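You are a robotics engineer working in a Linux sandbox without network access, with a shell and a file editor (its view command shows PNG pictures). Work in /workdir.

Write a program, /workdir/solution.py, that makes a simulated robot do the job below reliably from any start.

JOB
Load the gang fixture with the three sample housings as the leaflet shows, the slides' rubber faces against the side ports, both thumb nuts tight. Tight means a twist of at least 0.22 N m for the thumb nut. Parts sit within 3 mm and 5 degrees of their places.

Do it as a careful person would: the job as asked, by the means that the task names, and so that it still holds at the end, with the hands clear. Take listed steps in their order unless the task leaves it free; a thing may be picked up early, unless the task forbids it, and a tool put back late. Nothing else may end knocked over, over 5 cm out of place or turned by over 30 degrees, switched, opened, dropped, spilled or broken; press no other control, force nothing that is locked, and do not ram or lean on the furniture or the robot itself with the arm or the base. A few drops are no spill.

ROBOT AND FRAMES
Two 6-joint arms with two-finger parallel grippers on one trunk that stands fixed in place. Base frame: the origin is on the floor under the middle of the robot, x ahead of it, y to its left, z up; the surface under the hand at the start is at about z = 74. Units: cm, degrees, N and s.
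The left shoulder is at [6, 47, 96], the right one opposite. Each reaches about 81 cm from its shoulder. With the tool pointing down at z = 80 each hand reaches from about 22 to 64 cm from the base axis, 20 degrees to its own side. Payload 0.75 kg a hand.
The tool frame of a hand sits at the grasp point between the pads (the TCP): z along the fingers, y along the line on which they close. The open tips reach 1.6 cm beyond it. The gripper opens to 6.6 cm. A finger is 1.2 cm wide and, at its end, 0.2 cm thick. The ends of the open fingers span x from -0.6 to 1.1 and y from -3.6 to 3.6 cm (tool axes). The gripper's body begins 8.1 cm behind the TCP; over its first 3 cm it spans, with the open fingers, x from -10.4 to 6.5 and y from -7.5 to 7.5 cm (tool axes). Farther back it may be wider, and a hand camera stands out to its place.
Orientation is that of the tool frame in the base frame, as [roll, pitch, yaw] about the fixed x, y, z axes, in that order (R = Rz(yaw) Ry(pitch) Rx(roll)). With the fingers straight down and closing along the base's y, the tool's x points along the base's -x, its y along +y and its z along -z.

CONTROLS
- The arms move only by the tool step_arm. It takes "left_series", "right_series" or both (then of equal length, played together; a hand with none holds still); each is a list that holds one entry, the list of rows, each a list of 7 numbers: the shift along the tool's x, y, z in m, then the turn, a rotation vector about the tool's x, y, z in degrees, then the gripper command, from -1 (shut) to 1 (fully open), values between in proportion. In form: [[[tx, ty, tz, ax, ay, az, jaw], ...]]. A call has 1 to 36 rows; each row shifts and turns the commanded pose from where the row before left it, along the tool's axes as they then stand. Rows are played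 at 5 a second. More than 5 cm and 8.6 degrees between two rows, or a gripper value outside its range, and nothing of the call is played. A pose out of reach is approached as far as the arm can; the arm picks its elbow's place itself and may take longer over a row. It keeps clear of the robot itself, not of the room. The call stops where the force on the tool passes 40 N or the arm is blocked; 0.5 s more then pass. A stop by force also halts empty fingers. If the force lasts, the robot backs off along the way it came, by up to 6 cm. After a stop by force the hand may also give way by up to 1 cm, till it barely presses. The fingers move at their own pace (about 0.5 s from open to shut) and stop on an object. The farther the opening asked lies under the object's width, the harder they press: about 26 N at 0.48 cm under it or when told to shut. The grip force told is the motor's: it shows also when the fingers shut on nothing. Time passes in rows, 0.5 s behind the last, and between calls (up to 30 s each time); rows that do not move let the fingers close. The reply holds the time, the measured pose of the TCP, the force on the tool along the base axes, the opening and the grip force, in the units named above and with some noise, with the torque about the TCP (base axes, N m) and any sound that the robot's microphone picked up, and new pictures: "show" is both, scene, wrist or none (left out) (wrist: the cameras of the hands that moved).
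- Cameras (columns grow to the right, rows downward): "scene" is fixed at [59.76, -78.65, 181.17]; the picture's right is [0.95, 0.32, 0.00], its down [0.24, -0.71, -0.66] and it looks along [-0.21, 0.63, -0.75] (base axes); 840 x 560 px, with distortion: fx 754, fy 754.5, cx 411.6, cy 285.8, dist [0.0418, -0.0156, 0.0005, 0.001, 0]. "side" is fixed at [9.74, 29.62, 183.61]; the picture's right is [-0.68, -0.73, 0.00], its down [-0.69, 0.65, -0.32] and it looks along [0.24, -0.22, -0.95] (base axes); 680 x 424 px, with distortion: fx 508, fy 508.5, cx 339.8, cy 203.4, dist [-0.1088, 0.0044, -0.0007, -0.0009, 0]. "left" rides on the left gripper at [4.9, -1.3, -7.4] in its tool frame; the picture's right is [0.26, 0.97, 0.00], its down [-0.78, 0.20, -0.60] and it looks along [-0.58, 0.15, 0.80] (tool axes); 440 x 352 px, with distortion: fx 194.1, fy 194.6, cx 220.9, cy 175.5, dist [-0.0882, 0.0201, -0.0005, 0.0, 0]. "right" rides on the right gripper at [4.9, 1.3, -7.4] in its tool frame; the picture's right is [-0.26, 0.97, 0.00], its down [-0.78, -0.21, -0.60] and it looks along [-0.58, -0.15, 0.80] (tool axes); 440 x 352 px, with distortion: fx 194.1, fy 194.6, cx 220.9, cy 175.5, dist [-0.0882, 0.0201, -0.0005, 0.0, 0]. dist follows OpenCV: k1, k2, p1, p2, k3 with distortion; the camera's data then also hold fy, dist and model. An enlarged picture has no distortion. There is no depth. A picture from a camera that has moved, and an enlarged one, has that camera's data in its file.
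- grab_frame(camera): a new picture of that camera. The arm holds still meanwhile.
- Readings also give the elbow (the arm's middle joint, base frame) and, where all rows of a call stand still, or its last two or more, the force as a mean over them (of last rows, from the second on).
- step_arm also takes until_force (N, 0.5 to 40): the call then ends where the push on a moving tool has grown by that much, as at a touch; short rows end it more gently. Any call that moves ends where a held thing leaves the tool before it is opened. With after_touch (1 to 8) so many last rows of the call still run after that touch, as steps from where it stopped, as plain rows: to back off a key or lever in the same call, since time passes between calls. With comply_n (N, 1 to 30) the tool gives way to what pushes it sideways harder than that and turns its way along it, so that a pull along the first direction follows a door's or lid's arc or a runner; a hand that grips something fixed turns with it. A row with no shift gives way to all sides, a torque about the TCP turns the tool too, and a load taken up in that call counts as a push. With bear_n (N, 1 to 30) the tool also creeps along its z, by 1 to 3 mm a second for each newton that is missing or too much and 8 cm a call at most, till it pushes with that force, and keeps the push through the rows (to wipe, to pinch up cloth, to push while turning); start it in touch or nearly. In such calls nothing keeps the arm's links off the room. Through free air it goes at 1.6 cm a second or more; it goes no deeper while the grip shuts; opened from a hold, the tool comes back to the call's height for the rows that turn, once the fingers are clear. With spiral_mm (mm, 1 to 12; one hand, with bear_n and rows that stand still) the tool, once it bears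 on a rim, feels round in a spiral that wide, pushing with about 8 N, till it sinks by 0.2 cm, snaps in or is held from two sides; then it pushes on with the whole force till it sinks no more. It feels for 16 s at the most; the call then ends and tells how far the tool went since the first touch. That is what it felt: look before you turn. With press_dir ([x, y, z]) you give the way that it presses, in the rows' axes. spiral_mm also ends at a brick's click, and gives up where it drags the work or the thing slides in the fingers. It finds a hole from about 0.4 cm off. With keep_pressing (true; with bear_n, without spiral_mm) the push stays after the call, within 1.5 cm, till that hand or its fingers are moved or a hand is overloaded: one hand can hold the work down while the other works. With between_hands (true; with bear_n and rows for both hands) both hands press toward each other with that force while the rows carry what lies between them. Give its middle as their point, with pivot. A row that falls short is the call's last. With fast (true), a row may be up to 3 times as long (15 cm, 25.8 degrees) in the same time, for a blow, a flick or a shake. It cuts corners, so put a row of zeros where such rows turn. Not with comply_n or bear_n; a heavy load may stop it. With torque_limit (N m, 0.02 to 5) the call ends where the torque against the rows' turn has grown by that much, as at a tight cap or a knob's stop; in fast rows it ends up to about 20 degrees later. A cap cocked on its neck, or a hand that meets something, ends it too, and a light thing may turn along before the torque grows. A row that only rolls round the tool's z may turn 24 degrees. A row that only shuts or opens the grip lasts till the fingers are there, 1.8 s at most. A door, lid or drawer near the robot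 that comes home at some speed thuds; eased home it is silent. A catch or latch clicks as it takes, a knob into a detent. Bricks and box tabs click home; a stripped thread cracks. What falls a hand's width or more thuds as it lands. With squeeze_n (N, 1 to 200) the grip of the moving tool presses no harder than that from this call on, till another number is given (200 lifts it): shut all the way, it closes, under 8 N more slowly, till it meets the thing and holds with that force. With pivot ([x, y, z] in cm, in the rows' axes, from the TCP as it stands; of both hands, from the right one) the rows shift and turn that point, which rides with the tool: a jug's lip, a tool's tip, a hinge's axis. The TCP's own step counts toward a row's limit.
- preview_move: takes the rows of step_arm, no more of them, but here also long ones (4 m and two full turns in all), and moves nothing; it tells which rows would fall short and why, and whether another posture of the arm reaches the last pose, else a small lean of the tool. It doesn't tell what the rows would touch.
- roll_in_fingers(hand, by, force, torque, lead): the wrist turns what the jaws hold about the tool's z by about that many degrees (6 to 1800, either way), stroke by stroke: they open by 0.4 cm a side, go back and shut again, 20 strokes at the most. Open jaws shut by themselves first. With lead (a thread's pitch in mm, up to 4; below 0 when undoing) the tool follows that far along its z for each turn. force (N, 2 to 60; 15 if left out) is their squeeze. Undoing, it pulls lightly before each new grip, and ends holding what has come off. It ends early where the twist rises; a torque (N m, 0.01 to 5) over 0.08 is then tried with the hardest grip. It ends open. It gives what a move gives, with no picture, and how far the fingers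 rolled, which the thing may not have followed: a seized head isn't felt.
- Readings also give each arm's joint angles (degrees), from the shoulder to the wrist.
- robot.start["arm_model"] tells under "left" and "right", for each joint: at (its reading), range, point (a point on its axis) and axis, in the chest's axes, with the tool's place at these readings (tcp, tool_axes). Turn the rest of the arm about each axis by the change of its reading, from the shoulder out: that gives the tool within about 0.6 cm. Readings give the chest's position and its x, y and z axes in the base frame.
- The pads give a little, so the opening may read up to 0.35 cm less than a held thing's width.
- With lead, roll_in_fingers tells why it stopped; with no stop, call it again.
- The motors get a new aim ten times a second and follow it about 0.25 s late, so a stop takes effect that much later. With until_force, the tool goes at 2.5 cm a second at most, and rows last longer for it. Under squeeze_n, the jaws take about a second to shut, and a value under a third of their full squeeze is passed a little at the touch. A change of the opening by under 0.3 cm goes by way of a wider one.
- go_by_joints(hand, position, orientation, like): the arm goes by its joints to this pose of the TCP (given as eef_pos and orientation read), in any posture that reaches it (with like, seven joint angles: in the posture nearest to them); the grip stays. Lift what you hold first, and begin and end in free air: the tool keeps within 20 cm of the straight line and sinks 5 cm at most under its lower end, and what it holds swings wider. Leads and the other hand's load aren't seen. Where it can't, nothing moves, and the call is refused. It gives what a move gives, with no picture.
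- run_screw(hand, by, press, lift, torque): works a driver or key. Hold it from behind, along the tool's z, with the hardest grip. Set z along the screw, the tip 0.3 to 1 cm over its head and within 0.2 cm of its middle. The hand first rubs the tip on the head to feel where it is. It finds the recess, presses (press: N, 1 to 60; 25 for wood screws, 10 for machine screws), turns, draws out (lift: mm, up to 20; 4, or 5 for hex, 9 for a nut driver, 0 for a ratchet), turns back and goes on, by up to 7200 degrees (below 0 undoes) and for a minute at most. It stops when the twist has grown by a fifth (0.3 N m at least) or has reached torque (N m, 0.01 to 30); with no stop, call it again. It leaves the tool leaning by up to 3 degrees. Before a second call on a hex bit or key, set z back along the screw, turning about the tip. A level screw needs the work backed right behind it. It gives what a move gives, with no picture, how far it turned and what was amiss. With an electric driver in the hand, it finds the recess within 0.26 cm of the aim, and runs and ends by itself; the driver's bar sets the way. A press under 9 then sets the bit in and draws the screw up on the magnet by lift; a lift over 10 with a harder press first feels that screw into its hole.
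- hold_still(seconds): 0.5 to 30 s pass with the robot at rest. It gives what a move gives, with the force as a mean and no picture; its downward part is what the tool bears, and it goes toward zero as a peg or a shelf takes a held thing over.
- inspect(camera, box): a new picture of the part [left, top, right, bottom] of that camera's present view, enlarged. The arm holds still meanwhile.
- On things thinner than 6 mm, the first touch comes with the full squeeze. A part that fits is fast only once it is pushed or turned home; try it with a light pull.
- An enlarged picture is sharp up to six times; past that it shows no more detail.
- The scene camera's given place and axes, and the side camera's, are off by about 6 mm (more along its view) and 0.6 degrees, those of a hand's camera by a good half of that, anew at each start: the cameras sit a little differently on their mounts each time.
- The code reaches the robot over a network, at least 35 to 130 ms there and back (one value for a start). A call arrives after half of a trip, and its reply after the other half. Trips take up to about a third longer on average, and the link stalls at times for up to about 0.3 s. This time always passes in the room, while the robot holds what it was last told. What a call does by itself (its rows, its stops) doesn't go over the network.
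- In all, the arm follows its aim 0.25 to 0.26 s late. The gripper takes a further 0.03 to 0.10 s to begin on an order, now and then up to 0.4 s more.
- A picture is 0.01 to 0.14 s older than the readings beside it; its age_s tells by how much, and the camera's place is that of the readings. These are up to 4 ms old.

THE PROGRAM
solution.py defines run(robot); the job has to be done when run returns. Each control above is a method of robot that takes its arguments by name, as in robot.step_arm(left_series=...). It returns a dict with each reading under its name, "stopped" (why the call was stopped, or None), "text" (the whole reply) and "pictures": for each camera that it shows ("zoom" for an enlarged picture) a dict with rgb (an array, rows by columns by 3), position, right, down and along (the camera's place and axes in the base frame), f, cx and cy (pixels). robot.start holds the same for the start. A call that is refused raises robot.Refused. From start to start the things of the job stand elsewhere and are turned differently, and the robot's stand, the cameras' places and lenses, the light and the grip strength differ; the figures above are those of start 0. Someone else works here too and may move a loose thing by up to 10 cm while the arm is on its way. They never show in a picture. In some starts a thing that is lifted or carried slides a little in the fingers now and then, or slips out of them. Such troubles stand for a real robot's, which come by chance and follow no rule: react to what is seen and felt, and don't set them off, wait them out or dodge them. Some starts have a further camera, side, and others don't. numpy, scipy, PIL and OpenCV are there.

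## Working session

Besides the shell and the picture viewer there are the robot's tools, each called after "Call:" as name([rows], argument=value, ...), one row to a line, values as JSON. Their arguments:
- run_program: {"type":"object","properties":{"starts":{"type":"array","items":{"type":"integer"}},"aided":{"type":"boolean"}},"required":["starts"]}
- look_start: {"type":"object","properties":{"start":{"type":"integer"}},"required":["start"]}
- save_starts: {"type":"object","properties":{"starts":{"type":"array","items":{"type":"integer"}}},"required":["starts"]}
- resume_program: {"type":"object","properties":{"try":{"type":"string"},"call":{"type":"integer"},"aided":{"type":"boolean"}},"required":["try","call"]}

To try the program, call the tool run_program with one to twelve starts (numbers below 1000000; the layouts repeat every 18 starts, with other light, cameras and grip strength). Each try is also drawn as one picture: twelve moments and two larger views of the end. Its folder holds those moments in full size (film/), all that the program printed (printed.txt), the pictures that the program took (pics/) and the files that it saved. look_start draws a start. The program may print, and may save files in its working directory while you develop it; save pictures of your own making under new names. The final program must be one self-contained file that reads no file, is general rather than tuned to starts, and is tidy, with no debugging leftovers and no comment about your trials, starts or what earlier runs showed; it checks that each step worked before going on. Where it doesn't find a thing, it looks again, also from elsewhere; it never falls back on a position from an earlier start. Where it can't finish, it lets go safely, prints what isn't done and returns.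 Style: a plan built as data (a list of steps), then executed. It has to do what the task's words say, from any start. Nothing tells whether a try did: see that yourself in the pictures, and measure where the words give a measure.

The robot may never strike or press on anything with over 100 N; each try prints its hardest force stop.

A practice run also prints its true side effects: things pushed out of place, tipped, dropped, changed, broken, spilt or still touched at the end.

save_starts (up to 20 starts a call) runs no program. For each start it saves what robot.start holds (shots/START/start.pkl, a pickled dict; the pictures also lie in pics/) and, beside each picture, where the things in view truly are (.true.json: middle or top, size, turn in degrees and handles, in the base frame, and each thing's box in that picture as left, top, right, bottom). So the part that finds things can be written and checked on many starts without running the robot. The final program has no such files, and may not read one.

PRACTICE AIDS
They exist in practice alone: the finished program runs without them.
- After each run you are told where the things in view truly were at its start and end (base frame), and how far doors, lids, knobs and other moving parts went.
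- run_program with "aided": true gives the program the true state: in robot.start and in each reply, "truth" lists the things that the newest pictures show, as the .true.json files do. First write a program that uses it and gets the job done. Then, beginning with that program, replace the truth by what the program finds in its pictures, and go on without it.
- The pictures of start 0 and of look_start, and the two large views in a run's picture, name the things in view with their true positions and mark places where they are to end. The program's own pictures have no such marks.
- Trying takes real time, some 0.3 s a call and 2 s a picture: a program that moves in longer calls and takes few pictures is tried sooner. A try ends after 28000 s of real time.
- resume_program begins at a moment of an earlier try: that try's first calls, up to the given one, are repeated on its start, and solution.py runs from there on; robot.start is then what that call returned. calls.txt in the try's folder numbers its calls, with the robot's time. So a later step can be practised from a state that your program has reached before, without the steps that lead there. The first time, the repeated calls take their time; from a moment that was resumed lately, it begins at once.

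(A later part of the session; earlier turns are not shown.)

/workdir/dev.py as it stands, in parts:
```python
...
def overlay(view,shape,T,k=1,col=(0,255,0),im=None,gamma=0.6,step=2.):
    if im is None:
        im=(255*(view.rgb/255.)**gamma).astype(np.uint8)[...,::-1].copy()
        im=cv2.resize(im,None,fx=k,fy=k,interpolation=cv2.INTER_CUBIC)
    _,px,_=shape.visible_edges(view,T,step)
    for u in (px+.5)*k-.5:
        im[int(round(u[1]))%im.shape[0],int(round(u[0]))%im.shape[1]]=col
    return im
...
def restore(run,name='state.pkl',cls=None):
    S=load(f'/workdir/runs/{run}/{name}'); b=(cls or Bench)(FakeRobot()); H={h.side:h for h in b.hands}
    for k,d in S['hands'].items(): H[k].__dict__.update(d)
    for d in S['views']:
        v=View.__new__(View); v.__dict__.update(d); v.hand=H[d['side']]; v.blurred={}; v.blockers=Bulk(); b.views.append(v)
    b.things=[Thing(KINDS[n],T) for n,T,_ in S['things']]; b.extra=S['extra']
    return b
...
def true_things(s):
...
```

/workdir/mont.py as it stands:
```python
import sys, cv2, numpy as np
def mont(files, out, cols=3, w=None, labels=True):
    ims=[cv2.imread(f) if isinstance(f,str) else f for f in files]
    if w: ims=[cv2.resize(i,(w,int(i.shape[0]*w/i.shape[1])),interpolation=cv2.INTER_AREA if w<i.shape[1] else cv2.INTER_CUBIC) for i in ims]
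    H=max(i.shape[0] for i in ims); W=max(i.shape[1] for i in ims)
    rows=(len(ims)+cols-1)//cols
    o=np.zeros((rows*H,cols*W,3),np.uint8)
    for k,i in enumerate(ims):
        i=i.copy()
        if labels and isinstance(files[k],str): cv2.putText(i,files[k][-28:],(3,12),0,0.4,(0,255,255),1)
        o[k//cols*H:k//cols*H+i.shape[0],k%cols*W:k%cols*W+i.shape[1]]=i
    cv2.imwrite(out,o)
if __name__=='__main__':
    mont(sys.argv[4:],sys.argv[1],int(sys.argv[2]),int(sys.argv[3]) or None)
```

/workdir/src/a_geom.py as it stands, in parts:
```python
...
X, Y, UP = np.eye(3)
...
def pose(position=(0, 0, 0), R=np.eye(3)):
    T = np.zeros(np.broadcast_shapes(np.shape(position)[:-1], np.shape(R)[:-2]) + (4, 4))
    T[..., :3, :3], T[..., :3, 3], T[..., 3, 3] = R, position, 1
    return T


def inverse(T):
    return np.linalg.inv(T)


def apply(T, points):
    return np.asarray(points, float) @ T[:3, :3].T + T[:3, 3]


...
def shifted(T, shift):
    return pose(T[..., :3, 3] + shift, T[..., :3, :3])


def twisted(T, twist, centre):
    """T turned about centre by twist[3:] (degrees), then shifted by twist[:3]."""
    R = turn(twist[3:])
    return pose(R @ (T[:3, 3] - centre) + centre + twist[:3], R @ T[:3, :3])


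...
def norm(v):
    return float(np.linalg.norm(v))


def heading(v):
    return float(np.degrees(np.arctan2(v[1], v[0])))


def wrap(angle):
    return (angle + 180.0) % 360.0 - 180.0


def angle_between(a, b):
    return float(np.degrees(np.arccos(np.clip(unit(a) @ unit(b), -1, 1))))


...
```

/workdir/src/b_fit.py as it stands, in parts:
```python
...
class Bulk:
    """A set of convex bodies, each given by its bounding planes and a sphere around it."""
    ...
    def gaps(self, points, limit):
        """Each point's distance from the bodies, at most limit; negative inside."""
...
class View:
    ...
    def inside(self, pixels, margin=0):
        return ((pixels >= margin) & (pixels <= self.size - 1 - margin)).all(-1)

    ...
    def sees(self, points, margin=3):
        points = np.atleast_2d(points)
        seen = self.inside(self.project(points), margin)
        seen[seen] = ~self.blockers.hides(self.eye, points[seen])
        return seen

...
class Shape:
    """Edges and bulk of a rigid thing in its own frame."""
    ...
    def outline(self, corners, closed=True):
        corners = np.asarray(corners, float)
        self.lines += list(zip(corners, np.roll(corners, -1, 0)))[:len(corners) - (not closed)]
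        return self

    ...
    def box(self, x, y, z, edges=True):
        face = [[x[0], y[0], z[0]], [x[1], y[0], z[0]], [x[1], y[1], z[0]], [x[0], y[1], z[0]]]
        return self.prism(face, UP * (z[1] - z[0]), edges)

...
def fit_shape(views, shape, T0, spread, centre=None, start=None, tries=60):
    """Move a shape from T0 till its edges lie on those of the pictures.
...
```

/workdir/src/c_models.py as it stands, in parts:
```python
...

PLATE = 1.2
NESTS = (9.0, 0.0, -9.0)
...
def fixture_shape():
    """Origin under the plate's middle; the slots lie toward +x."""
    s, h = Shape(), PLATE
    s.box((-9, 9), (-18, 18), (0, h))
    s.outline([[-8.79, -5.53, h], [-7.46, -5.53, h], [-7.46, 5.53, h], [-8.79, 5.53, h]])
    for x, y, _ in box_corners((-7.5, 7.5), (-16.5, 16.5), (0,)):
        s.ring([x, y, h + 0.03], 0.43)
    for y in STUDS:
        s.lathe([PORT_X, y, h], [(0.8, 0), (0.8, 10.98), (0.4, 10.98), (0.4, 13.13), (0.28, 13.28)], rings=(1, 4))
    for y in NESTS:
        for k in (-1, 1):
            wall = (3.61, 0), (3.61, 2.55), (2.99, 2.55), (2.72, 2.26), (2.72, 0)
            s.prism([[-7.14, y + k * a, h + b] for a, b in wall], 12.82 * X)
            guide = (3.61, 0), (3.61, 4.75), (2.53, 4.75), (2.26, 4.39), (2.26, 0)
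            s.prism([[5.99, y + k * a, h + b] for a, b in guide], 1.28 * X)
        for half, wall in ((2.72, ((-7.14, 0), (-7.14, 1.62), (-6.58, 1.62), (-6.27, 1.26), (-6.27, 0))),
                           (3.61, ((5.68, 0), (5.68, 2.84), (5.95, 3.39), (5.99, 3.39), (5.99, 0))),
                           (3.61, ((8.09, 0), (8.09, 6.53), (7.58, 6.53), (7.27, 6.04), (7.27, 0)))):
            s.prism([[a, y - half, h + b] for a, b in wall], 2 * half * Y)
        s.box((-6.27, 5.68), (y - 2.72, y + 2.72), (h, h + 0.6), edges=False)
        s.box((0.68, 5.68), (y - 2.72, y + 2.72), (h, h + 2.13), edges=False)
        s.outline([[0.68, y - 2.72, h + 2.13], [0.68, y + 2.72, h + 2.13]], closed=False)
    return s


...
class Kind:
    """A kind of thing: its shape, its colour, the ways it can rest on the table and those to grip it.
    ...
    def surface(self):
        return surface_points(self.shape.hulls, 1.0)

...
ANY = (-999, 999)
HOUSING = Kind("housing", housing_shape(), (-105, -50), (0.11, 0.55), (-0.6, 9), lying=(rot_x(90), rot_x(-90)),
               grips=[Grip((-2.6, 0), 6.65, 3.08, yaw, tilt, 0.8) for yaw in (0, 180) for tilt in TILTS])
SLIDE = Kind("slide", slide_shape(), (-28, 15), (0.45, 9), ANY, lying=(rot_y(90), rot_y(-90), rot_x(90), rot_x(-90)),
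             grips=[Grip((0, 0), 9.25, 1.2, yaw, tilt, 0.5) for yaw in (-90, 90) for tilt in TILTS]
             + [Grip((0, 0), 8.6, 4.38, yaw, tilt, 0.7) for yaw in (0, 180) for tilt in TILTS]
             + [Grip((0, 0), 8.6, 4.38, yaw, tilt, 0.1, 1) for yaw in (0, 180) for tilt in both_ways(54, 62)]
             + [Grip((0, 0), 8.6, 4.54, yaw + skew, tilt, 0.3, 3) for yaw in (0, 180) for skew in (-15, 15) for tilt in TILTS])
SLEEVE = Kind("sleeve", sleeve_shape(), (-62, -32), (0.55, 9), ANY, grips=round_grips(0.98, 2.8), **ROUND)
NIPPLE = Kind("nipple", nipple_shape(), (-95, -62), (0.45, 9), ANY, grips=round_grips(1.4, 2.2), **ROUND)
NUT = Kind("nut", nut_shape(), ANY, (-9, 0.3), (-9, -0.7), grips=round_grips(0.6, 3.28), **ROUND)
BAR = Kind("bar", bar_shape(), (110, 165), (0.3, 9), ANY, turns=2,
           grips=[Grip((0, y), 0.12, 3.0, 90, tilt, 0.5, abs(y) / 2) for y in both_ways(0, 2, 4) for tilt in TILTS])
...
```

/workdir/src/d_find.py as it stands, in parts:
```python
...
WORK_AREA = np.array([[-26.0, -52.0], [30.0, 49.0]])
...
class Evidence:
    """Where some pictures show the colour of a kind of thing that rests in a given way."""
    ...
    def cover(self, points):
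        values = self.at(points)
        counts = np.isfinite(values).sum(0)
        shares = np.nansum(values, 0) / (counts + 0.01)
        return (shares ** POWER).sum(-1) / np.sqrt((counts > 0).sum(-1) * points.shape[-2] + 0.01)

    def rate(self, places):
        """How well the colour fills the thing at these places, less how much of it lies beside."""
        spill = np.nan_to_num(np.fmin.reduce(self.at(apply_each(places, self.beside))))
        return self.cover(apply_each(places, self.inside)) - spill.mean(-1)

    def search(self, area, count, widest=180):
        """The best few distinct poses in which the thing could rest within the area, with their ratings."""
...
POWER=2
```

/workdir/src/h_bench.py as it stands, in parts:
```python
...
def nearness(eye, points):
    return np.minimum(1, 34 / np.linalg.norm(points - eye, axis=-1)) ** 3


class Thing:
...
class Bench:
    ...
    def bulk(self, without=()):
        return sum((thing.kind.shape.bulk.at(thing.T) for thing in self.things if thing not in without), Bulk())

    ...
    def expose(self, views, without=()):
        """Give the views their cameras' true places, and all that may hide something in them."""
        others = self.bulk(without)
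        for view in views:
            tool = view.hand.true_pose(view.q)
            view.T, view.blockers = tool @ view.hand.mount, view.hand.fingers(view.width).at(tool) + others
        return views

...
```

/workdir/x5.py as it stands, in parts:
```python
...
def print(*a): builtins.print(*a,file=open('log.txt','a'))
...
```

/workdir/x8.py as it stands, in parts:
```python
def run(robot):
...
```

```bash
cd /workdir && cat > t21.py <<'E'
from dev import *
import sys
def best_views(V,kind,T,n=4):
    P=apply(T,kind.surface)
    return sorted(V,key=lambda v:-v.sees(P).mean()*nearness(v.eye,T[:3,3]))[:n]
for s in (1,4,6,9,13,17):
    b=restore(f'016_start{s}'); TT=true_things(s); b.things+=TT
    out=[]
    for t in TT:
        V=best_views(b.expose(b.views,[t]),t.kind,t.T)
        f=fit_shape(V,t.kind.shape,t.T,[.3,.3,.3,.3,.3,2])
        d=f.T[:3,3]-t.T[:3,3]
        out.append(f'{t.kind.name[:3]}({t.T[0,3]:.0f},{t.T[1,3]:.0f}) {d[0]:.2f},{d[1]:.2f},{d[2]:.2f} s{f.share:.2f}')
    print(s,' | '.join(out))
    # plate bottom edge
    V=b.expose([v for v in b.views],[])
    for v in V: v.blockers=v.blockers+Bulk()
    S=Shape().outline([[-9,-18,0],[9,-18,0],[9,18,0],[-9,18,0]])
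    b.things[0]=Thing(Kind('x',Shape().box((-8.9,8.9),(-17.9,17.9),(.1,1.2)),ANY,ANY,ANY),pose()); V=b.expose(b.views)
    print('   bottom', [round(fit_shape(V,S,pose([0,0,z]),[.01,.01,.1,.01,.01,.01]).T[2,3],2) for z in (-.3,-.1,.1)])
E
python3 t21.py
```

```text
1 hou(10,25) -0.06,0.02,-0.21 s0.63 | sli(-6,-25) 0.03,0.03,-0.23 s0.74 | sle(-5,-44) -0.01,-0.06,-0.18 s0.75 | nip(-20,-7) -0.03,0.01,-0.19 s0.70 | hou(4,36) -0.04,-0.05,-0.15 s0.60 | sli(-1,-26) 0.05,-0.02,-0.23 s0.65 | sle(12,-43) -0.04,-0.05,-0.09 s0.75 | nip(-12,-38) 0.07,-0.01,-0.09 s0.79 | hou(0,46) -0.09,-0.22,-0.07 s0.62 | sli(4,-26) -0.03,-0.01,-0.23 s0.78 | sle(-20,-21) -0.00,0.08,-0.14 s0.73 | nip(4,-22) -0.03,0.03,-0.10 s0.73 | bar(-15,-1) -0.02,-0.03,-0.26 s0.91 | nut(-16,27) 0.07,0.02,-0.15 s0.78 | nut(-11,35) -0.01,-0.01,-0.20 s0.88
   bottom [np.float64(-0.24), np.float64(-0.2), np.float64(-0.16)]
4 hou(3,24) -0.10,0.12,-0.16 s0.70 | sli(-8,-24) 0.01,-0.01,-0.18 s0.65 | sle(14,-36) -0.05,-0.01,-0.10 s0.68 | nip(4,-32) -0.03,0.02,-0.28 s0.72 | hou(2,33) -0.02,0.02,-0.18 s0.71 | sli(-3,-24) 0.04,-0.01,-0.11 s0.70 | sle(12,-21) 0.00,0.04,-0.25 s0.62 | nip(-11,-31) -0.05,0.00,-0.18 s0.74 | hou(-6,43) 0.00,-0.06,-0.21 s0.74 | sli(1,-23) 0.04,0.03,-0.25 s0.64 | sle(-19,-3) -0.04,0.05,-0.16 s0.73 | nip(-13,-35) -0.00,-0.02,-0.25 s0.72 | bar(-14,3) -0.01,0.08,-0.24 s0.94 | nut(-18,26) -0.02,0.00,-0.23 s0.92 | nut(-19,36) -0.00,0.03,-0.27 s0.95
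   bottom [np.float64(-0.29), np.float64(-0.18), np.float64(0.72)]
6 hou(6,24) -0.03,-0.03,-0.11 s0.63 | sli(-10,-26) -0.02,-0.10,0.00 s0.72 | sle(-6,-38) -0.13,-0.02,-0.13 s0.69 | nip(-16,-21) -0.11,-0.04,-0.00 s0.66 | hou(3,34) -0.01,0.01,-0.06 s0.69 | sli(-5,-25) 0.02,0.08,-0.30 s0.71 | sle(14,-39) -0.11,-0.02,-0.25 s0.77 | nip(14,-30) -0.08,-0.03,-0.22 s0.68 | hou(-8,44) 0.11,0.03,-0.07 s0.69 | sli(-0,-24) -0.02,-0.06,-0.23 s0.74 | sle(-10,-44) -0.11,0.01,-0.10 s0.65 | nip(16,-16) -0.01,0.03,-0.10 s0.69 | bar(-22,-19) -0.02,-0.02,0.01 s0.94 | nut(-20,8) -0.06,0.02,-0.13 s0.89 | nut(-11,26) -0.01,0.13,-0.21 s0.81
   bottom [np.float64(-0.26), np.float64(-0.11), np.float64(0.74)]
9 hou(8,23) -0.07,-0.02,-0.12 s0.70 | sli(-6,-24) 0.02,0.04,-0.21 s0.80 | sle(13,-8) 0.04,0.02,-0.32 s0.78 | nip(-8,-43) 0.01,-0.04,-0.15 s0.80 | hou(1,37) -0.10,-0.00,-0.04 s0.72 | sli(-2,-24) 0.06,-0.13,-0.28 s0.73 | sle(-14,-30) -0.00,-0.07,-0.17 s0.78 | nip(15,-37) -0.05,-0.02,-0.09 s0.78 | hou(-4,46) 0.06,0.00,-0.07 s0.71 | sli(3,-24) 0.04,0.02,-0.25 s0.84 | sle(10,-23) 0.02,-0.04,-0.20 s0.77 | nip(15,-2) -0.03,0.10,-0.35 s0.71 | bar(-16,-5) -0.05,0.02,-0.17 s0.95 | nut(-13,21) -0.00,0.14,-0.14 s0.85 | nut(-14,28) -0.02,0.12,-0.13 s0.90
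   bottom [np.float64(-0.19), np.float64(-0.1), np.float64(0.02)]
13 hou(1,22) 0.02,0.05,-0.05 s0.67 | sli(-7,-23) -0.03,0.01,-0.16 s0.78 | sle(-19,-19) -0.06,0.03,-0.14 s0.79 | nip(12,-32) -0.08,0.03,-0.32 s0.82 | hou(7,37) -0.09,0.03,-0.16 s0.69 | sli(-2,-23) -0.03,-0.01,-0.27 s0.68 | sle(-17,-28) -0.10,0.06,-0.11 s0.79 | nip(14,-5) -0.07,-0.02,-0.20 s0.80 | hou(-1,46) -0.05,-0.02,-0.13 s0.72 | sli(3,-23) -0.06,0.11,-0.03 s0.88 | sle(12,-22) -0.09,-0.00,-0.10 s0.74 | nip(15,-10) -0.11,-0.02,-0.17 s0.73 | bar(-17,2) -0.05,0.00,-0.21 s0.89 | nut(-13,24) 0.06,0.02,-0.19 s0.81 | nut(-19,35) 0.06,0.14,-0.19 s0.91
   bottom [np.float64(-0.27), np.float64(-0.15), np.float64(0.25)]
17 hou(2,25) 0.08,0.02,-0.03 s0.60 | sli(-2,-26) 0.03,0.04,-0.05 s0.71 | sle(-7,-39) -0.05,-0.05,-0.09 s0.72 | nip(-13,-27) -0.03,-0.06,0.08 s0.73 | hou(6,33) -0.05,0.19,0.16 s0.62 | sli(2,-25) 0.00,0.06,-0.08 s0.68 | sle(19,-27) 0.02,-0.01,-0.08 s0.74 | nip(10,-15) -0.06,-0.03,-0.16 s0.77 | hou(13,43) -0.09,0.09,0.21 s0.63 | sli(7,-24) 0.03,0.02,-0.09 s0.70 | sle(19,-32) 0.05,-0.08,-0.08 s0.70 | nip(-8,-25) -0.05,-0.05,-0.09 s0.76 | bar(-19,1) -0.15,0.11,-0.33 s0.82 | nut(-14,26) -0.06,0.07,-0.31 s0.80 | nut(-11,34) 0.03,0.03,-0.30 s0.85
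   bottom [np.float64(-0.27), np.float64(0.17), np.float64(0.67)]
```

```bash
cd /workdir && python3 - <<'E'
import re
p='src/c_models.py'; s=open(p).read()
s=s.replace("PLATE = 1.2","PLATE = 1.4").replace("s.box((-9, 9), (-18, 18), (0, h))","s.box((-9, 9), (-18, 18), (h - 1.2, h))")
open(p,'w').write(s)
p='dev.py'; s=open(p).read()
s=s.replace("    for d in S['views']:\n","    if run.startswith('016'):\n        for h in b.hands: h.stand=shifted(h.stand,0.2*UP)\n    for d in S['views']:\n")
open(p,'w').write(s)
p='src/d_find.py'; s=open(p).read()
s=s.replace("POWER=2\n","").replace("POWER=2","").replace("(shares ** POWER)","(shares ** 2.5)")
open(p,'w').write(s)
E
cat > t22.py <<'E'
from dev import *
import sys
def best_views(V,kind,T,n=4):
    P=apply(T,kind.surface[::1+len(kind.surface)//60])
    return sorted(V,key=lambda v:-v.sees(P).mean()*nearness(v.eye,P.mean(0)))[:n]
def recognise(b,kind,area,views,widest=180,verbose=False):
    b.expose(views); others=b.bulk(); best=(0,None,None)
    for rest in kind.rests:
        E=Evidence(kind,rest,views); n=0
        for rating,T in E.search(area,8,widest):
            if others.gaps(apply(T,kind.surface),1).min()<-1: continue
            r=0.3+0.04*kind.size; ang=3+6*(kind.size<20)+8*(kind.size<5)
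            f=fit_shape(best_views(views,kind,T),kind.shape,T,[r,r,.3,.4,.4,ang],tries=100)
            if others.gaps(apply(f.T,kind.surface),1).min()<-0.3: continue
            score=f.share+0.3*rating
            if verbose: print('     ',np.round(f.T[:3,3],1),round(heading(f.T[:3,0])),f'r{rating:.2f} s{f.share:.2f} n{f.count}')
            if score>best[0]: best=(score,f,rating)
            if f.share>0.66: break
        if best[1] and best[1].share>0.6: break
    return best
if __name__=='__main__':
  for s in map(int,sys.argv[1:]):
    b=restore(f'016_start{s}'); TT=true_things(s); print('start',s)
    for k,n in ((HOUSING,3),(SLIDE,3),(BAR,1),(SLEEVE,3),(NIPPLE,3),(NUT,2)):
        line=[]
        for i in range(n):
            t=time.time(); sc,f,r=recognise(b,k,WORK_AREA,b.views)
            if f is None: line.append('none'); continue
            th=Thing(k,f.T); b.things.append(th)
            x=min((x for x in TT if x.kind is k),key=lambda x:norm(x.middle-th.middle))
            line.append(f'd{norm(x.middle-th.middle):.2f} a{wrap(heading(f.T[:3,0])-heading(x.T[:3,0])) if len(k.symmetries)<3 else angle_between(f.T[:3,2],x.T[:3,2]):.0f} r{r:.2f} s{f.share:.2f} {time.time()-t:.1f}s')
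        print('  ',k.name,' | '.join(line))
E
python3 t22.py 1 4 6 > tmp/a.txt & python3 t22.py 9 13 17 > tmp/b.txt; wait; cat tmp/a.txt tmp/b.txt
```

```text
start 1
   housing d0.74 a-2 r0.76 s0.46 17.7s | d0.68 a-178 r0.73 s0.41 16.0s | d0.40 a-2 r0.69 s0.65 2.7s
   slide d0.11 a-180 r0.30 s0.78 1.2s | d0.07 a2 r0.32 s0.73 1.2s | d0.17 a179 r0.33 s0.75 1.4s
   bar d0.07 a-0 r0.95 s0.91 1.5s
   sleeve d0.08 a0 r0.73 s0.72 1.3s | d0.03 a0 r0.73 s0.86 1.3s | d0.03 a0 r0.63 s0.85 1.2s
   nipple d0.07 a0 r0.72 s0.72 1.0s | d0.07 a0 r0.86 s0.71 1.0s | d0.07 a0 r0.86 s0.71 1.0s
   nut d0.02 a0 r0.77 s0.84 1.8s | d0.07 a0 r0.65 s0.79 2.0s
start 4
   housing d0.15 a0 r0.86 s0.70 2.9s | d0.24 a179 r0.83 s0.48 10.8s | d0.02 a-0 r0.81 s0.71 3.1s
   slide d0.06 a-0 r0.52 s0.75 1.2s | d0.11 a0 r0.42 s0.67 1.2s | d0.06 a0 r0.40 s0.74 1.2s
   bar d9.04 a0 r0.91 s0.78 1.7s
   sleeve d0.05 a0 r0.88 s0.67 1.5s | d0.07 a0 r0.85 s0.75 1.5s | d0.13 a0 r0.91 s0.65 1.4s
   nipple d0.20 a0 r0.75 s0.71 1.2s | d0.09 a0 r0.77 s0.72 1.2s | d0.11 a0 r0.75 s0.74 1.1s
   nut d0.08 a0 r0.80 s0.95 1.4s | d0.08 a0 r0.75 s0.95 1.4s
start 6
   housing d0.11 a0 r0.95 s0.67 3.3s | d0.17 a1 r0.73 s0.69 3.9s | d0.13 a-0 r0.75 s0.69 3.8s
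   slide d0.10 a-0 r0.45 s0.75 1.7s | d0.17 a1 r0.44 s0.70 1.7s | d0.09 a-1 r0.39 s0.74 1.4s
   bar d0.20 a0 r0.97 s0.90 2.3s
   sleeve d0.15 a0 r0.93 s0.68 1.7s | d0.13 a0 r0.83 s0.76 1.6s | d0.15 a0 r0.48 s0.85 1.6s
   nipple d0.17 a0 r0.79 s0.68 1.5s | d0.15 a0 r0.81 s0.70 1.5s | d0.16 a0 r0.81 s0.70 1.4s
   nut d0.14 a0 r0.85 s0.83 2.0s | d0.14 a0 r0.77 s0.79 1.6s
start 9
   housing d0.09 a-0 r0.92 s0.70 3.8s | d0.18 a0 r0.87 s0.72 3.2s | d0.10 a-0 r0.66 s0.69 3.0s
   slide d0.09 a0 r0.42 s0.82 1.7s | d0.10 a-179 r0.40 s0.79 1.7s | d0.09 a0 r0.32 s0.82 1.3s
   bar d0.08 a180 r0.92 s0.95 2.3s
   sleeve d0.15 a0 r0.87 s0.80 2.0s | d0.08 a0 r0.76 s0.77 2.1s | d0.06 a0 r0.74 s0.79 1.8s
   nipple d0.09 a0 r0.71 s0.81 1.3s | d0.06 a0 r0.63 s0.76 1.6s | d0.06 a0 r0.63 s0.75 1.5s
   nut d0.15 a0 r0.78 s0.83 2.2s | d0.13 a0 r0.63 s0.92 2.0s
start 13
   housing d0.10 a-0 r0.90 s0.69 4.0s | d0.13 a-0 r0.82 s0.68 2.7s | d0.13 a-0 r0.61 s0.66 2.5s
   slide d0.20 a-1 r0.41 s0.81 1.1s | d0.04 a0 r0.32 s0.78 1.4s | d0.13 a-1 r0.39 s0.83 1.8s
   bar d0.06 a180 r0.85 s0.89 2.1s
   sleeve d0.07 a0 r0.89 s0.76 1.3s | d0.09 a0 r0.77 s0.80 1.4s | d0.15 a0 r0.65 s0.78 1.2s
   nipple d0.06 a0 r0.78 s0.83 1.3s | d0.07 a0 r0.78 s0.83 1.3s | d0.07 a0 r0.78 s0.83 1.1s
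   nut d0.16 a0 r0.89 s0.90 1.6s | d0.06 a0 r0.76 s0.80 1.4s
start 17
   housing d0.36 a1 r0.81 s0.62 3.4s | d0.15 a-1 r0.76 s0.58 8.8s | d0.13 a-180 r0.74 s0.44 8.8s
   slide d0.09 a1 r0.29 s0.70 1.3s | d0.12 a-1 r0.26 s0.68 1.3s | d0.07 a2 r0.26 s0.69 1.3s
   bar d0.25 a179 r0.84 s0.82 1.7s
   sleeve d0.14 a0 r0.67 s0.68 1.4s | d0.11 a0 r0.77 s0.74 1.3s | d0.17 a0 r0.59 s0.73 1.4s
   nipple d0.06 a0 r0.71 s0.79 1.5s | d0.09 a0 r0.76 s0.68 1.5s | d0.08 a0 r0.73 s0.79 1.5s
   nut d0.13 a0 r0.63 s0.84 2.1s | d0.15 a0 r0.61 s0.81 2.0s
```

```bash
cd /workdir && python3 - <<'E'
s=open('t22.py').read()
a=s.index("def recognise"); b=s.index("if __name__")
s=s[:a]+'''def recognise(b,kind,area,views,widest=180,verbose=False):
    b.expose(views); others=b.bulk(); best=(0,None,None)
    for rest in kind.rests:
        E=Evidence(kind,rest,views); n=0
        for rating,T0 in E.search(area,8,widest):
            if others.gaps(apply(T0,kind.surface),1).min()<-1: continue
            r=0.3+0.025*kind.size; ang=3+3*(kind.size<20)+8*(kind.size<5); V=best_views(views,kind,T0)
            for flip in (0,180) if len(kind.symmetries)==1 or rest[2,2]<.5 else (0,):
                T=twisted(T0,np.array([0,0,0,0,0,flip]),apply(T0,kind.shape.middle))
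                f=fit_shape(V,kind.shape,T,[r,r,.3,.4,.4,ang],tries=100)
                if others.gaps(apply(f.T,kind.surface),1).min()<-0.3: continue
                rating=float(E.rate((f.T@inverse(rest))[None])[0])
                score=f.share+0.3*rating
                if verbose: print('     ',np.round(T[:3,3],1),round(heading(T[:3,0])),np.round(f.T[:3,3],1),round(heading(f.T[:3,0])),f'r{rating:.2f} s{f.share:.2f} n{f.count}')
                if score>best[0]: best=(score,f,rating)
            if best[1] and best[1].share>0.64: break
        if best[1] and best[1].share>0.55: break
    return best
'''+s[b:]
s=s.replace("recognise(b,k,WORK_AREA,b.views)","recognise(b,k,WORK_AREA,b.views,verbose=k is HOUSING and s in(1,17))").replace("(SLEEVE,3),(NIPPLE,3),(NUT,2)","")
open('t22.py','w').write(s)
E
python3 t22.py 1 4 6 > tmp/a.txt & python3 t22.py 9 13 17 > tmp/b.txt; wait; cat tmp/a.txt tmp/b.txt
```

```text
start 1
      [10.  24.1  0. ] -20 [ 9.8 24.7 -0. ] -19 r0.73 s0.41 n388
      [10.1 24.1  0. ] 160 [10.2 24.6 -0. ] 164 r0.77 s0.63 n556
      [ 3.6 35.8  0. ] -18 [ 3.6 35.6  0.1] -12 r0.74 s0.38 n367
      [ 3.7 35.7  0. ] 162 [ 3.9 35.7  0.1] 166 r0.75 s0.60 n556
      [ 7.1 30.8  0. ] -120 [ 7.6 31.1  0.2] -118 r0.67 s0.29 n331
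      [ 7.1 30.8  0. ] 60 [ 7.2 31.4  0.1] 62 r0.60 s0.24 n253
      [ 8.7 24.5  0. ] 148 [ 9.5 24.1  0.1] 158 r0.84 s0.42 n359
      [ 8.6 24.5  0. ] -32 [ 9.6 23.8  0.1] -31 r0.79 s0.34 n321
      [10.9 23.2  0. ] 179 [10.3 22.9  0. ] -179 r0.71 s0.40 n329
      [10.9 23.2  0. ] -1 [10.5 22.9  0.2] 4 r0.63 s0.34 n305
      [ 0.7 36.8  0. ] 156 [ 1.2 36.   0.1] 164 r0.58 s0.38 n327
      [ 0.7 36.8  0. ] -24 [ 0.5 36.3  0.4] -14 r0.57 s0.37 n303
      [ 5.3 37.1  0. ] 107 [ 5.1 37.6  0.3] 110 r0.57 s0.30 n254
      [ 5.3 37.2  0. ] -73 [ 5.  36.9  0.3] -64 r0.41 s0.30 n257
      [ 3.4 37.4  0. ] -159 [ 3.8 37.8  0.1] -161 r0.54 s0.28 n230
      [ 3.4 37.4  0. ] 21 [ 3.2 38.1  0.3] 22 r0.48 s0.30 n258
      [ 3.9 35.4  0. ] -15 [ 3.9 35.4  0.1] -14 r0.80 s0.35 n338
      [ 3.9 35.4  0. ] 165 [ 3.9 35.7  0.1] 166 r0.75 s0.61 n561
      [ 4.1 40.4  0. ] -111 [ 3.6 40.2 -0.2] -106 r0.55 s0.33 n224
      [ 4.1 40.4  0. ] 69 [ 4.3 40.6 -0.2] 81 r0.52 s0.40 n308
      [ 1.4 36.3  0. ] 163 [ 1.4 36.3 -0.2] 165 r0.61 s0.39 n331
      [ 1.3 36.3  0. ] -17 [ 1.3 36.2  0.1] -12 r0.64 s0.41 n334
      [-0.4 45.6  0. ] 161 [-0.2 45.   0.1] 162 r0.52 s0.39 n205
      [-0.4 45.6  0. ] -19 [-0.1 45.7 -0.2] -7 r0.56 s0.63 n301
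      [ 5.8 37.9  0. ] 137 [ 5.3 38.4 -0.1] 139 r0.52 s0.36 n278
      [ 5.7 37.9  0. ] -43 [ 5.5 37.8  0. ] -39 r0.45 s0.32 n267
      [-3.2 49.7  0. ] 64 [-2.4 50.2 -0.1] 60 r0.58 s0.37 n188
      [-3.2 49.8  0. ] -116 [-2.9 50.3 -0.1] -117 r0.44 s0.29 n133
      [ 3.9 38.   0. ] -148 [ 3.8 38.1 -0.2] -140 r0.51 s0.27 n212
      [ 3.9 38.   0. ] 32 [ 4.  38.2  0. ] 32 r0.41 s0.26 n229
      [-0.1 45.5  0. ] 162 [-0.2 45.2  0.1] 164 r0.53 s0.41 n194
      [-0.1 45.5  0. ] -18 [-0.1 45.4 -0.2] -14 r0.62 s0.55 n242
      [-3.4 49.2  0. ] 70 [-3.5 49.2  0. ] 68 r0.61 s0.32 n185
      [-3.4 49.2  0. ] -110 [-3.3 49.2 -0.1] -112 r0.43 s0.28 n143
      [ 4.4 45.8  0. ] -116 [ 3.6 45.1  0. ] -120 r0.32 s0.30 n98
      [ 2.4 50.3  2.6] -18 [ 2.1 51.4  2.2] -18 r0.39 s0.43 n182
      [-0.8 40.5  2.6] 162 [-1.3 39.7  2.6] 164 r0.27 s0.45 n145
      [-4.3 42.6  2.6] 173 [-4.6 42.6  2.5] 173 r0.59 s0.33 n124
      [-3.2 52.8  2.6] -7 [-2.9 52.4  2.5] -11 r0.19 s0.31 n171
      [ 1.4 44.6  2.6] -126 [ 1.4 44.6  2.5] -127 r0.56 s0.23 n107
      [-7.  50.6  2.6] 54 [-7.2 50.6  2.7] 58 r0.13 s0.29 n134
      [ 6.8 52.6  2.6] -40 [ 6.1 52.1  2.4] -34 r0.42 s0.41 n148
      [ 0.2 44.6  2.6] 140 [-0.  44.3  2.6] 141 r0.19 s0.35 n77
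      [-4.9 44.9  2.6] 134 [-4.8 44.   2.6] 138 r0.46 s0.36 n100
      [ 2.6 52.1  2.6] -46 [ 2.5 51.3  2.5] -46 r0.13 s0.28 n126
      [ 5.6 50.8  2.6] -16 [ 5.8 51.   2.7] -19 r0.43 s0.32 n114
      [ 2.7 40.9  2.6] 164 [ 3.  41.2  2.3] 173 r0.09 s0.34 n98
      [ 2.5 39.8  2.6] -158 [ 2.2 40.6  2.5] -159 r0.43 s0.32 n116
      [-1.3 49.4  2.6] 22 [-1.2 49.7  2.8] 19 r0.25 s0.29 n122
      [ 0.6 51.1  2.6] 174 [ 1.2 51.4  2.8] 173 r0.55 s0.42 n170
      [-0.6 40.9  2.6] -6 [-0.7 42.2  2.6] -10 r0.37 s0.43 n131
      [ 1.3 51.9  2.6] 138 [ 0.8 52.1  2.5] 139 r0.51 s0.29 n146
      [-5.6 44.3  2.6] -42 [-4.7 43.9  2.3] -45 r0.28 s0.32 n88
      [-1.  51.1  2.6] 164 [-0.4 50.5  2.3] 154 r0.49 s0.32 n172
      [-3.9 41.3  2.6] -16 [-3.5 42.   2.8] -17 r0.22 s0.29 n112
      [-0.2 45.9  2.6] -85 [-1.  46.4  2.6] -93 r0.46 s0.39 n122
      [ 0.5 48.6  2.6] 99 [ 0.5 47.5  2.7] 100 r0.47 s0.22 n138
      [-9.7 47.1  2.6] -81 [-8.9 46.6  2.6] -83 r0.41 s0.29 n143
   housing d0.07 a0 r0.77 s0.63 7.2s | d0.09 a-1 r0.75 s0.61 6.8s | d0.47 a-8 r0.62 s0.55 14.6s
   slide d0.09 a1 r0.34 s0.78 2.1s | d0.07 a2 r0.31 s0.73 2.3s | d0.06 a2 r0.33 s0.64 2.5s
   bar d0.07 a-0 r0.94 s0.91 2.3s
start 4
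   housing d0.15 a0 r0.86 s0.70 4.5s | d0.13 a-1 r0.76 s0.72 4.0s | d0.02 a-0 r0.80 s0.71 3.8s
   slide d0.06 a-0 r0.53 s0.75 1.7s | d0.12 a0 r0.44 s0.67 1.7s | d0.06 a0 r0.40 s0.75 1.8s
   bar d6.22 a0 r0.84 s0.73 2.2s
start 6
   housing d0.12 a0 r0.94 s0.67 4.3s | d0.17 a1 r0.62 s0.68 3.9s | d0.13 a-0 r0.64 s0.69 4.3s
   slide d0.10 a-0 r0.45 s0.74 1.7s | d0.17 a1 r0.46 s0.70 1.7s | d0.10 a-1 r0.43 s0.73 1.7s
   bar d0.20 a0 r0.96 s0.90 2.4s
start 9
   housing d0.09 a-0 r0.90 s0.70 3.9s | d0.18 a0 r0.78 s0.72 3.5s | d0.10 a-0 r0.62 s0.69 3.4s
   slide d0.09 a0 r0.43 s0.81 1.8s | d0.09 a1 r0.36 s0.81 1.7s | d0.09 a0 r0.29 s0.82 1.7s
   bar d1.20 a180 r0.96 s0.81 2.3s
start 13
   housing d0.13 a-0 r0.86 s0.67 3.7s | d0.10 a-0 r0.84 s0.70 3.5s | d0.09 a-2 r0.51 s0.69 3.6s
   slide d0.23 a-1 r0.41 s0.81 1.8s | d0.04 a0 r0.32 s0.78 2.0s | d0.12 a-1 r0.35 s0.82 1.8s
   bar d0.06 a180 r0.84 s0.89 2.3s
start 17
      [ 6.3 33.3  0. ] 3 [ 6.3 33.   0.3] -2 r0.79 s0.62 n575
      [ 6.3 33.3  0. ] -177 [ 6.4 32.4 -0.2] 180 r0.67 s0.43 n377
      [12.2 43.4  0. ] 141 [13.1 43.3  0.1] 149 r0.62 s0.40 n223
      [12.2 43.4  0. ] -39 [13.  43.2  0.4] -25 r0.58 s0.64 n360
      [ 3.4 29.5  0. ] -60 [ 4.5 29.9 -0.1] -65 r0.57 s0.33 n315
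      [ 3.4 29.5  0. ] 120 [ 3.7 28.9 -0.2] 125 r0.58 s0.32 n281
      [ 1.9 24.7  0. ] 5 [ 2.1 25.   0.2] 4 r0.75 s0.58 n496
      [ 1.9 24.7  0. ] -175 [ 1.8 24.5 -0.2] -172 r0.65 s0.36 n299
      [10.4 44.4  0. ] 138 [11.4 43.9  0.2] 146 r0.71 s0.38 n217
      [10.4 44.4  0. ] -42 [10.9 44.7 -0. ] -42 r0.53 s0.34 n195
      [ 6.1 29.4  0. ] 80 [ 5.6 28.9 -0.2] 79 r0.58 s0.39 n359
      [ 6.1 29.5  0. ] -100 [ 6.  28.8  0.2] -100 r0.48 s0.39 n377
      [ 5.3 32.5  0. ] 1 [ 6.3 33.   0.3] -2 r0.79 s0.62 n570
      [ 5.3 32.5  0. ] -179 [ 6.3 32.4 -0. ] -180 r0.67 s0.44 n382
      [-1.  29.6  0. ] 62 [-0.8 29.7  0. ] 64 r0.56 s0.36 n357
      [-1.  29.6  0. ] -118 [-1.6 29.1 -0. ] -112 r0.54 s0.31 n341
      [12.6 43.2  0. ] 143 [12.5 43.1  0.2] 151 r0.64 s0.41 n247
      [12.5 43.2  0. ] -37 [13.  43.2  0.4] -25 r0.56 s0.64 n355
      [ 2.1 24.8  0. ] 6 [ 2.1 25.   0.1] 4 r0.74 s0.59 n493
      [ 2.2 24.8  0. ] -174 [ 2.4 24.5  0.2] -170 r0.61 s0.39 n320
      [ 9.8 45.5  0. ] 120 [10.2 45.7 -0. ] 125 r0.56 s0.27 n149
      [ 9.8 45.5  0. ] -60 [10.6 46.1 -0. ] -55 r0.41 s0.25 n124
      [ 5.9 25.1  0. ] 17 [ 4.8 25.2  0. ] 21 r0.57 s0.29 n239
      [ 6.  25.1  0. ] -163 [ 5.8 25.2  0.2] -164 r0.49 s0.30 n242
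      [ 0.5 24.6  0. ] -170 [ 0.5 24.3 -0.2] -172 r0.61 s0.38 n324
      [ 0.5 24.6  0. ] 10 [ 2.2 24.5  0.2] 9 r0.67 s0.48 n401
      [12.6 43.2  0. ] 143 [12.5 43.1  0.2] 151 r0.64 s0.41 n247
      [12.5 43.2  0. ] -37 [13.  43.2  0.4] -25 r0.56 s0.64 n355
      [10.1 46.2  0. ] 112 [ 9.9 46.3  0.2] 107 r0.54 s0.25 n157
      [10.1 46.2  0. ] -68 [10.3 47.3  0.1] -67 r0.24 s0.25 n116
      [12.1 47.1  0. ] 26 [13.1 47.1  0. ] 26 r0.38 s0.31 n169
      [12.1 47.1  0. ] -154 [13.  47.  -0.1] -152 r0.41 s0.26 n136
      [14.8 45.3  0. ] 103 [14.8 46.4  0.1] 105 r0.23 s0.27 n93
      [14.7 45.3  0. ] -77 [14.9 45.9  0. ] -73 r0.27 s0.23 n90
      [13.3 46.8  0. ] -22 [13.5 46.1 -0.2] -23 r0.48 s0.29 n157
      [13.3 46.8  0. ] 158 [13.8 45.9  0.1] 161 r0.41 s0.28 n150
      [ 9.4 45.1  0. ] 93 [ 9.7 45.3 -0.2] 93 r0.50 s0.23 n155
      [ 9.4 45.1  0. ] -87 [ 9.5 44.3 -0. ] -87 r0.56 s0.26 n169
   housing d0.35 a1 r0.79 s0.62 5.7s | d0.16 a-1 r0.74 s0.59 4.8s | d0.41 a-0 r0.56 s0.64 5.7s
   slide d0.09 a-1 r0.25 s0.70 1.8s | d0.09 a1 r0.30 s0.69 1.8s | d0.08 a2 r0.29 s0.69 1.8s
   bar d0.24 a179 r0.83 s0.81 2.6s
```

```bash
cd /workdir && cat > t23.py <<'E'
from t22 import *
b=restore('016_start4'); TT=true_things(4)
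b.things+=[t for t in TT if t.kind in (HOUSING,SLIDE)]
bar=[t for t in TT if t.kind is BAR][0]
sc,f,r=recognise(b,BAR,WORK_AREA,b.views,verbose=True)
E=Evidence(BAR,BAR.rests[0],b.views)
print([round(float(E.rate(shifted(bar.T,Y*d)[None])[0]),2) for d in range(-9,10)])
print([(round(r,2),T[:2,3].round(1)) for r,T in E.search(WORK_AREA,8)])
print(np.sort(E.inside[:,1]).round(0), np.sort(E.beside[:,1]).round(0))
E
python3 t23.py
```

```text
      [-14.3   8.1   0. ] -178 [-14.5   9.5  -0.1] -180 r0.84 s0.73 n491
[0.55, 0.59, 0.61, 0.63, 0.68, 0.73, 0.76, 0.78, 0.87, 0.87, 0.89, 0.9, 0.91, 0.91, 0.91, 0.85, 0.82, 0.8, 0.74]
[(0.91, array([-14.3,   8.1])), (0.89, array([-14.1,   3.5])), (0.86, array([-14.5,   0.5])), (0.81, array([-14.4,  10.9])), (0.65, array([-14.3,  15.1])), (0.73, array([-14.6,  -4. ])), (0.56, array([-14.2,  -8.1])), (0.52, array([-15.1,  18.8]))]
[-16. -13. -13. -12. -12. -12. -11. -11.  -9.  -9.  -9.  -9.  -8.  -8.  -7.  -6.  -5.  -4.  -3.  -3.  -2.  -1.  -0.   0.   1.   3.   3.   3.   3.   3.   5.   8.   9.
   9.  10.  11.  12.  12.  12.  12.  13.  13.  14.  15.  15.  16.  16.  16.] [-19. -19. -18. -16. -15. -14. -13. -12. -11. -10. -10. -10.  -7.  -7.  -6.  -5.  -5.  -5.  -5.  -4.  -4.  -3.  -3.  -2.  -2.  -1.  -1.  -1.  -1.  -0.  -0.   0.   0.
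   2.   3.   3.   3.   3.   3.   5.   7.   7.   7.   7.   8.   9.   9.  10.  11.  12.  12.  12.  12.  13.  13.  14.  14.  16.  17.  18.  18.  18.  18.  19.]
```

```bash
cd /workdir && cat >> t23.py <<'E'
ims=[]
for v,img in zip(E.views,E.images):
    if v.sees(apply(bar.T,BAR.surface)).mean()>.3:
        im=overlay(v,BAR.shape,bar.T,step=8); t=np.nan_to_num(img[1:-1,1:-1],nan=.3); 
        ims+= [np.hstack([im,np.repeat((t*255).astype(np.uint8)[...,None],3,2)])]
ims=ims[:8]
while len(ims)%2: ims.append(ims[0]*0)
cv2.imwrite('tmp/o.png',np.vstack([np.hstack(ims[i:i+2]) for i in range(0,len(ims),2)]))
print(len(ims))
E
python3 t23.py | tail -1
```

```text
8
```

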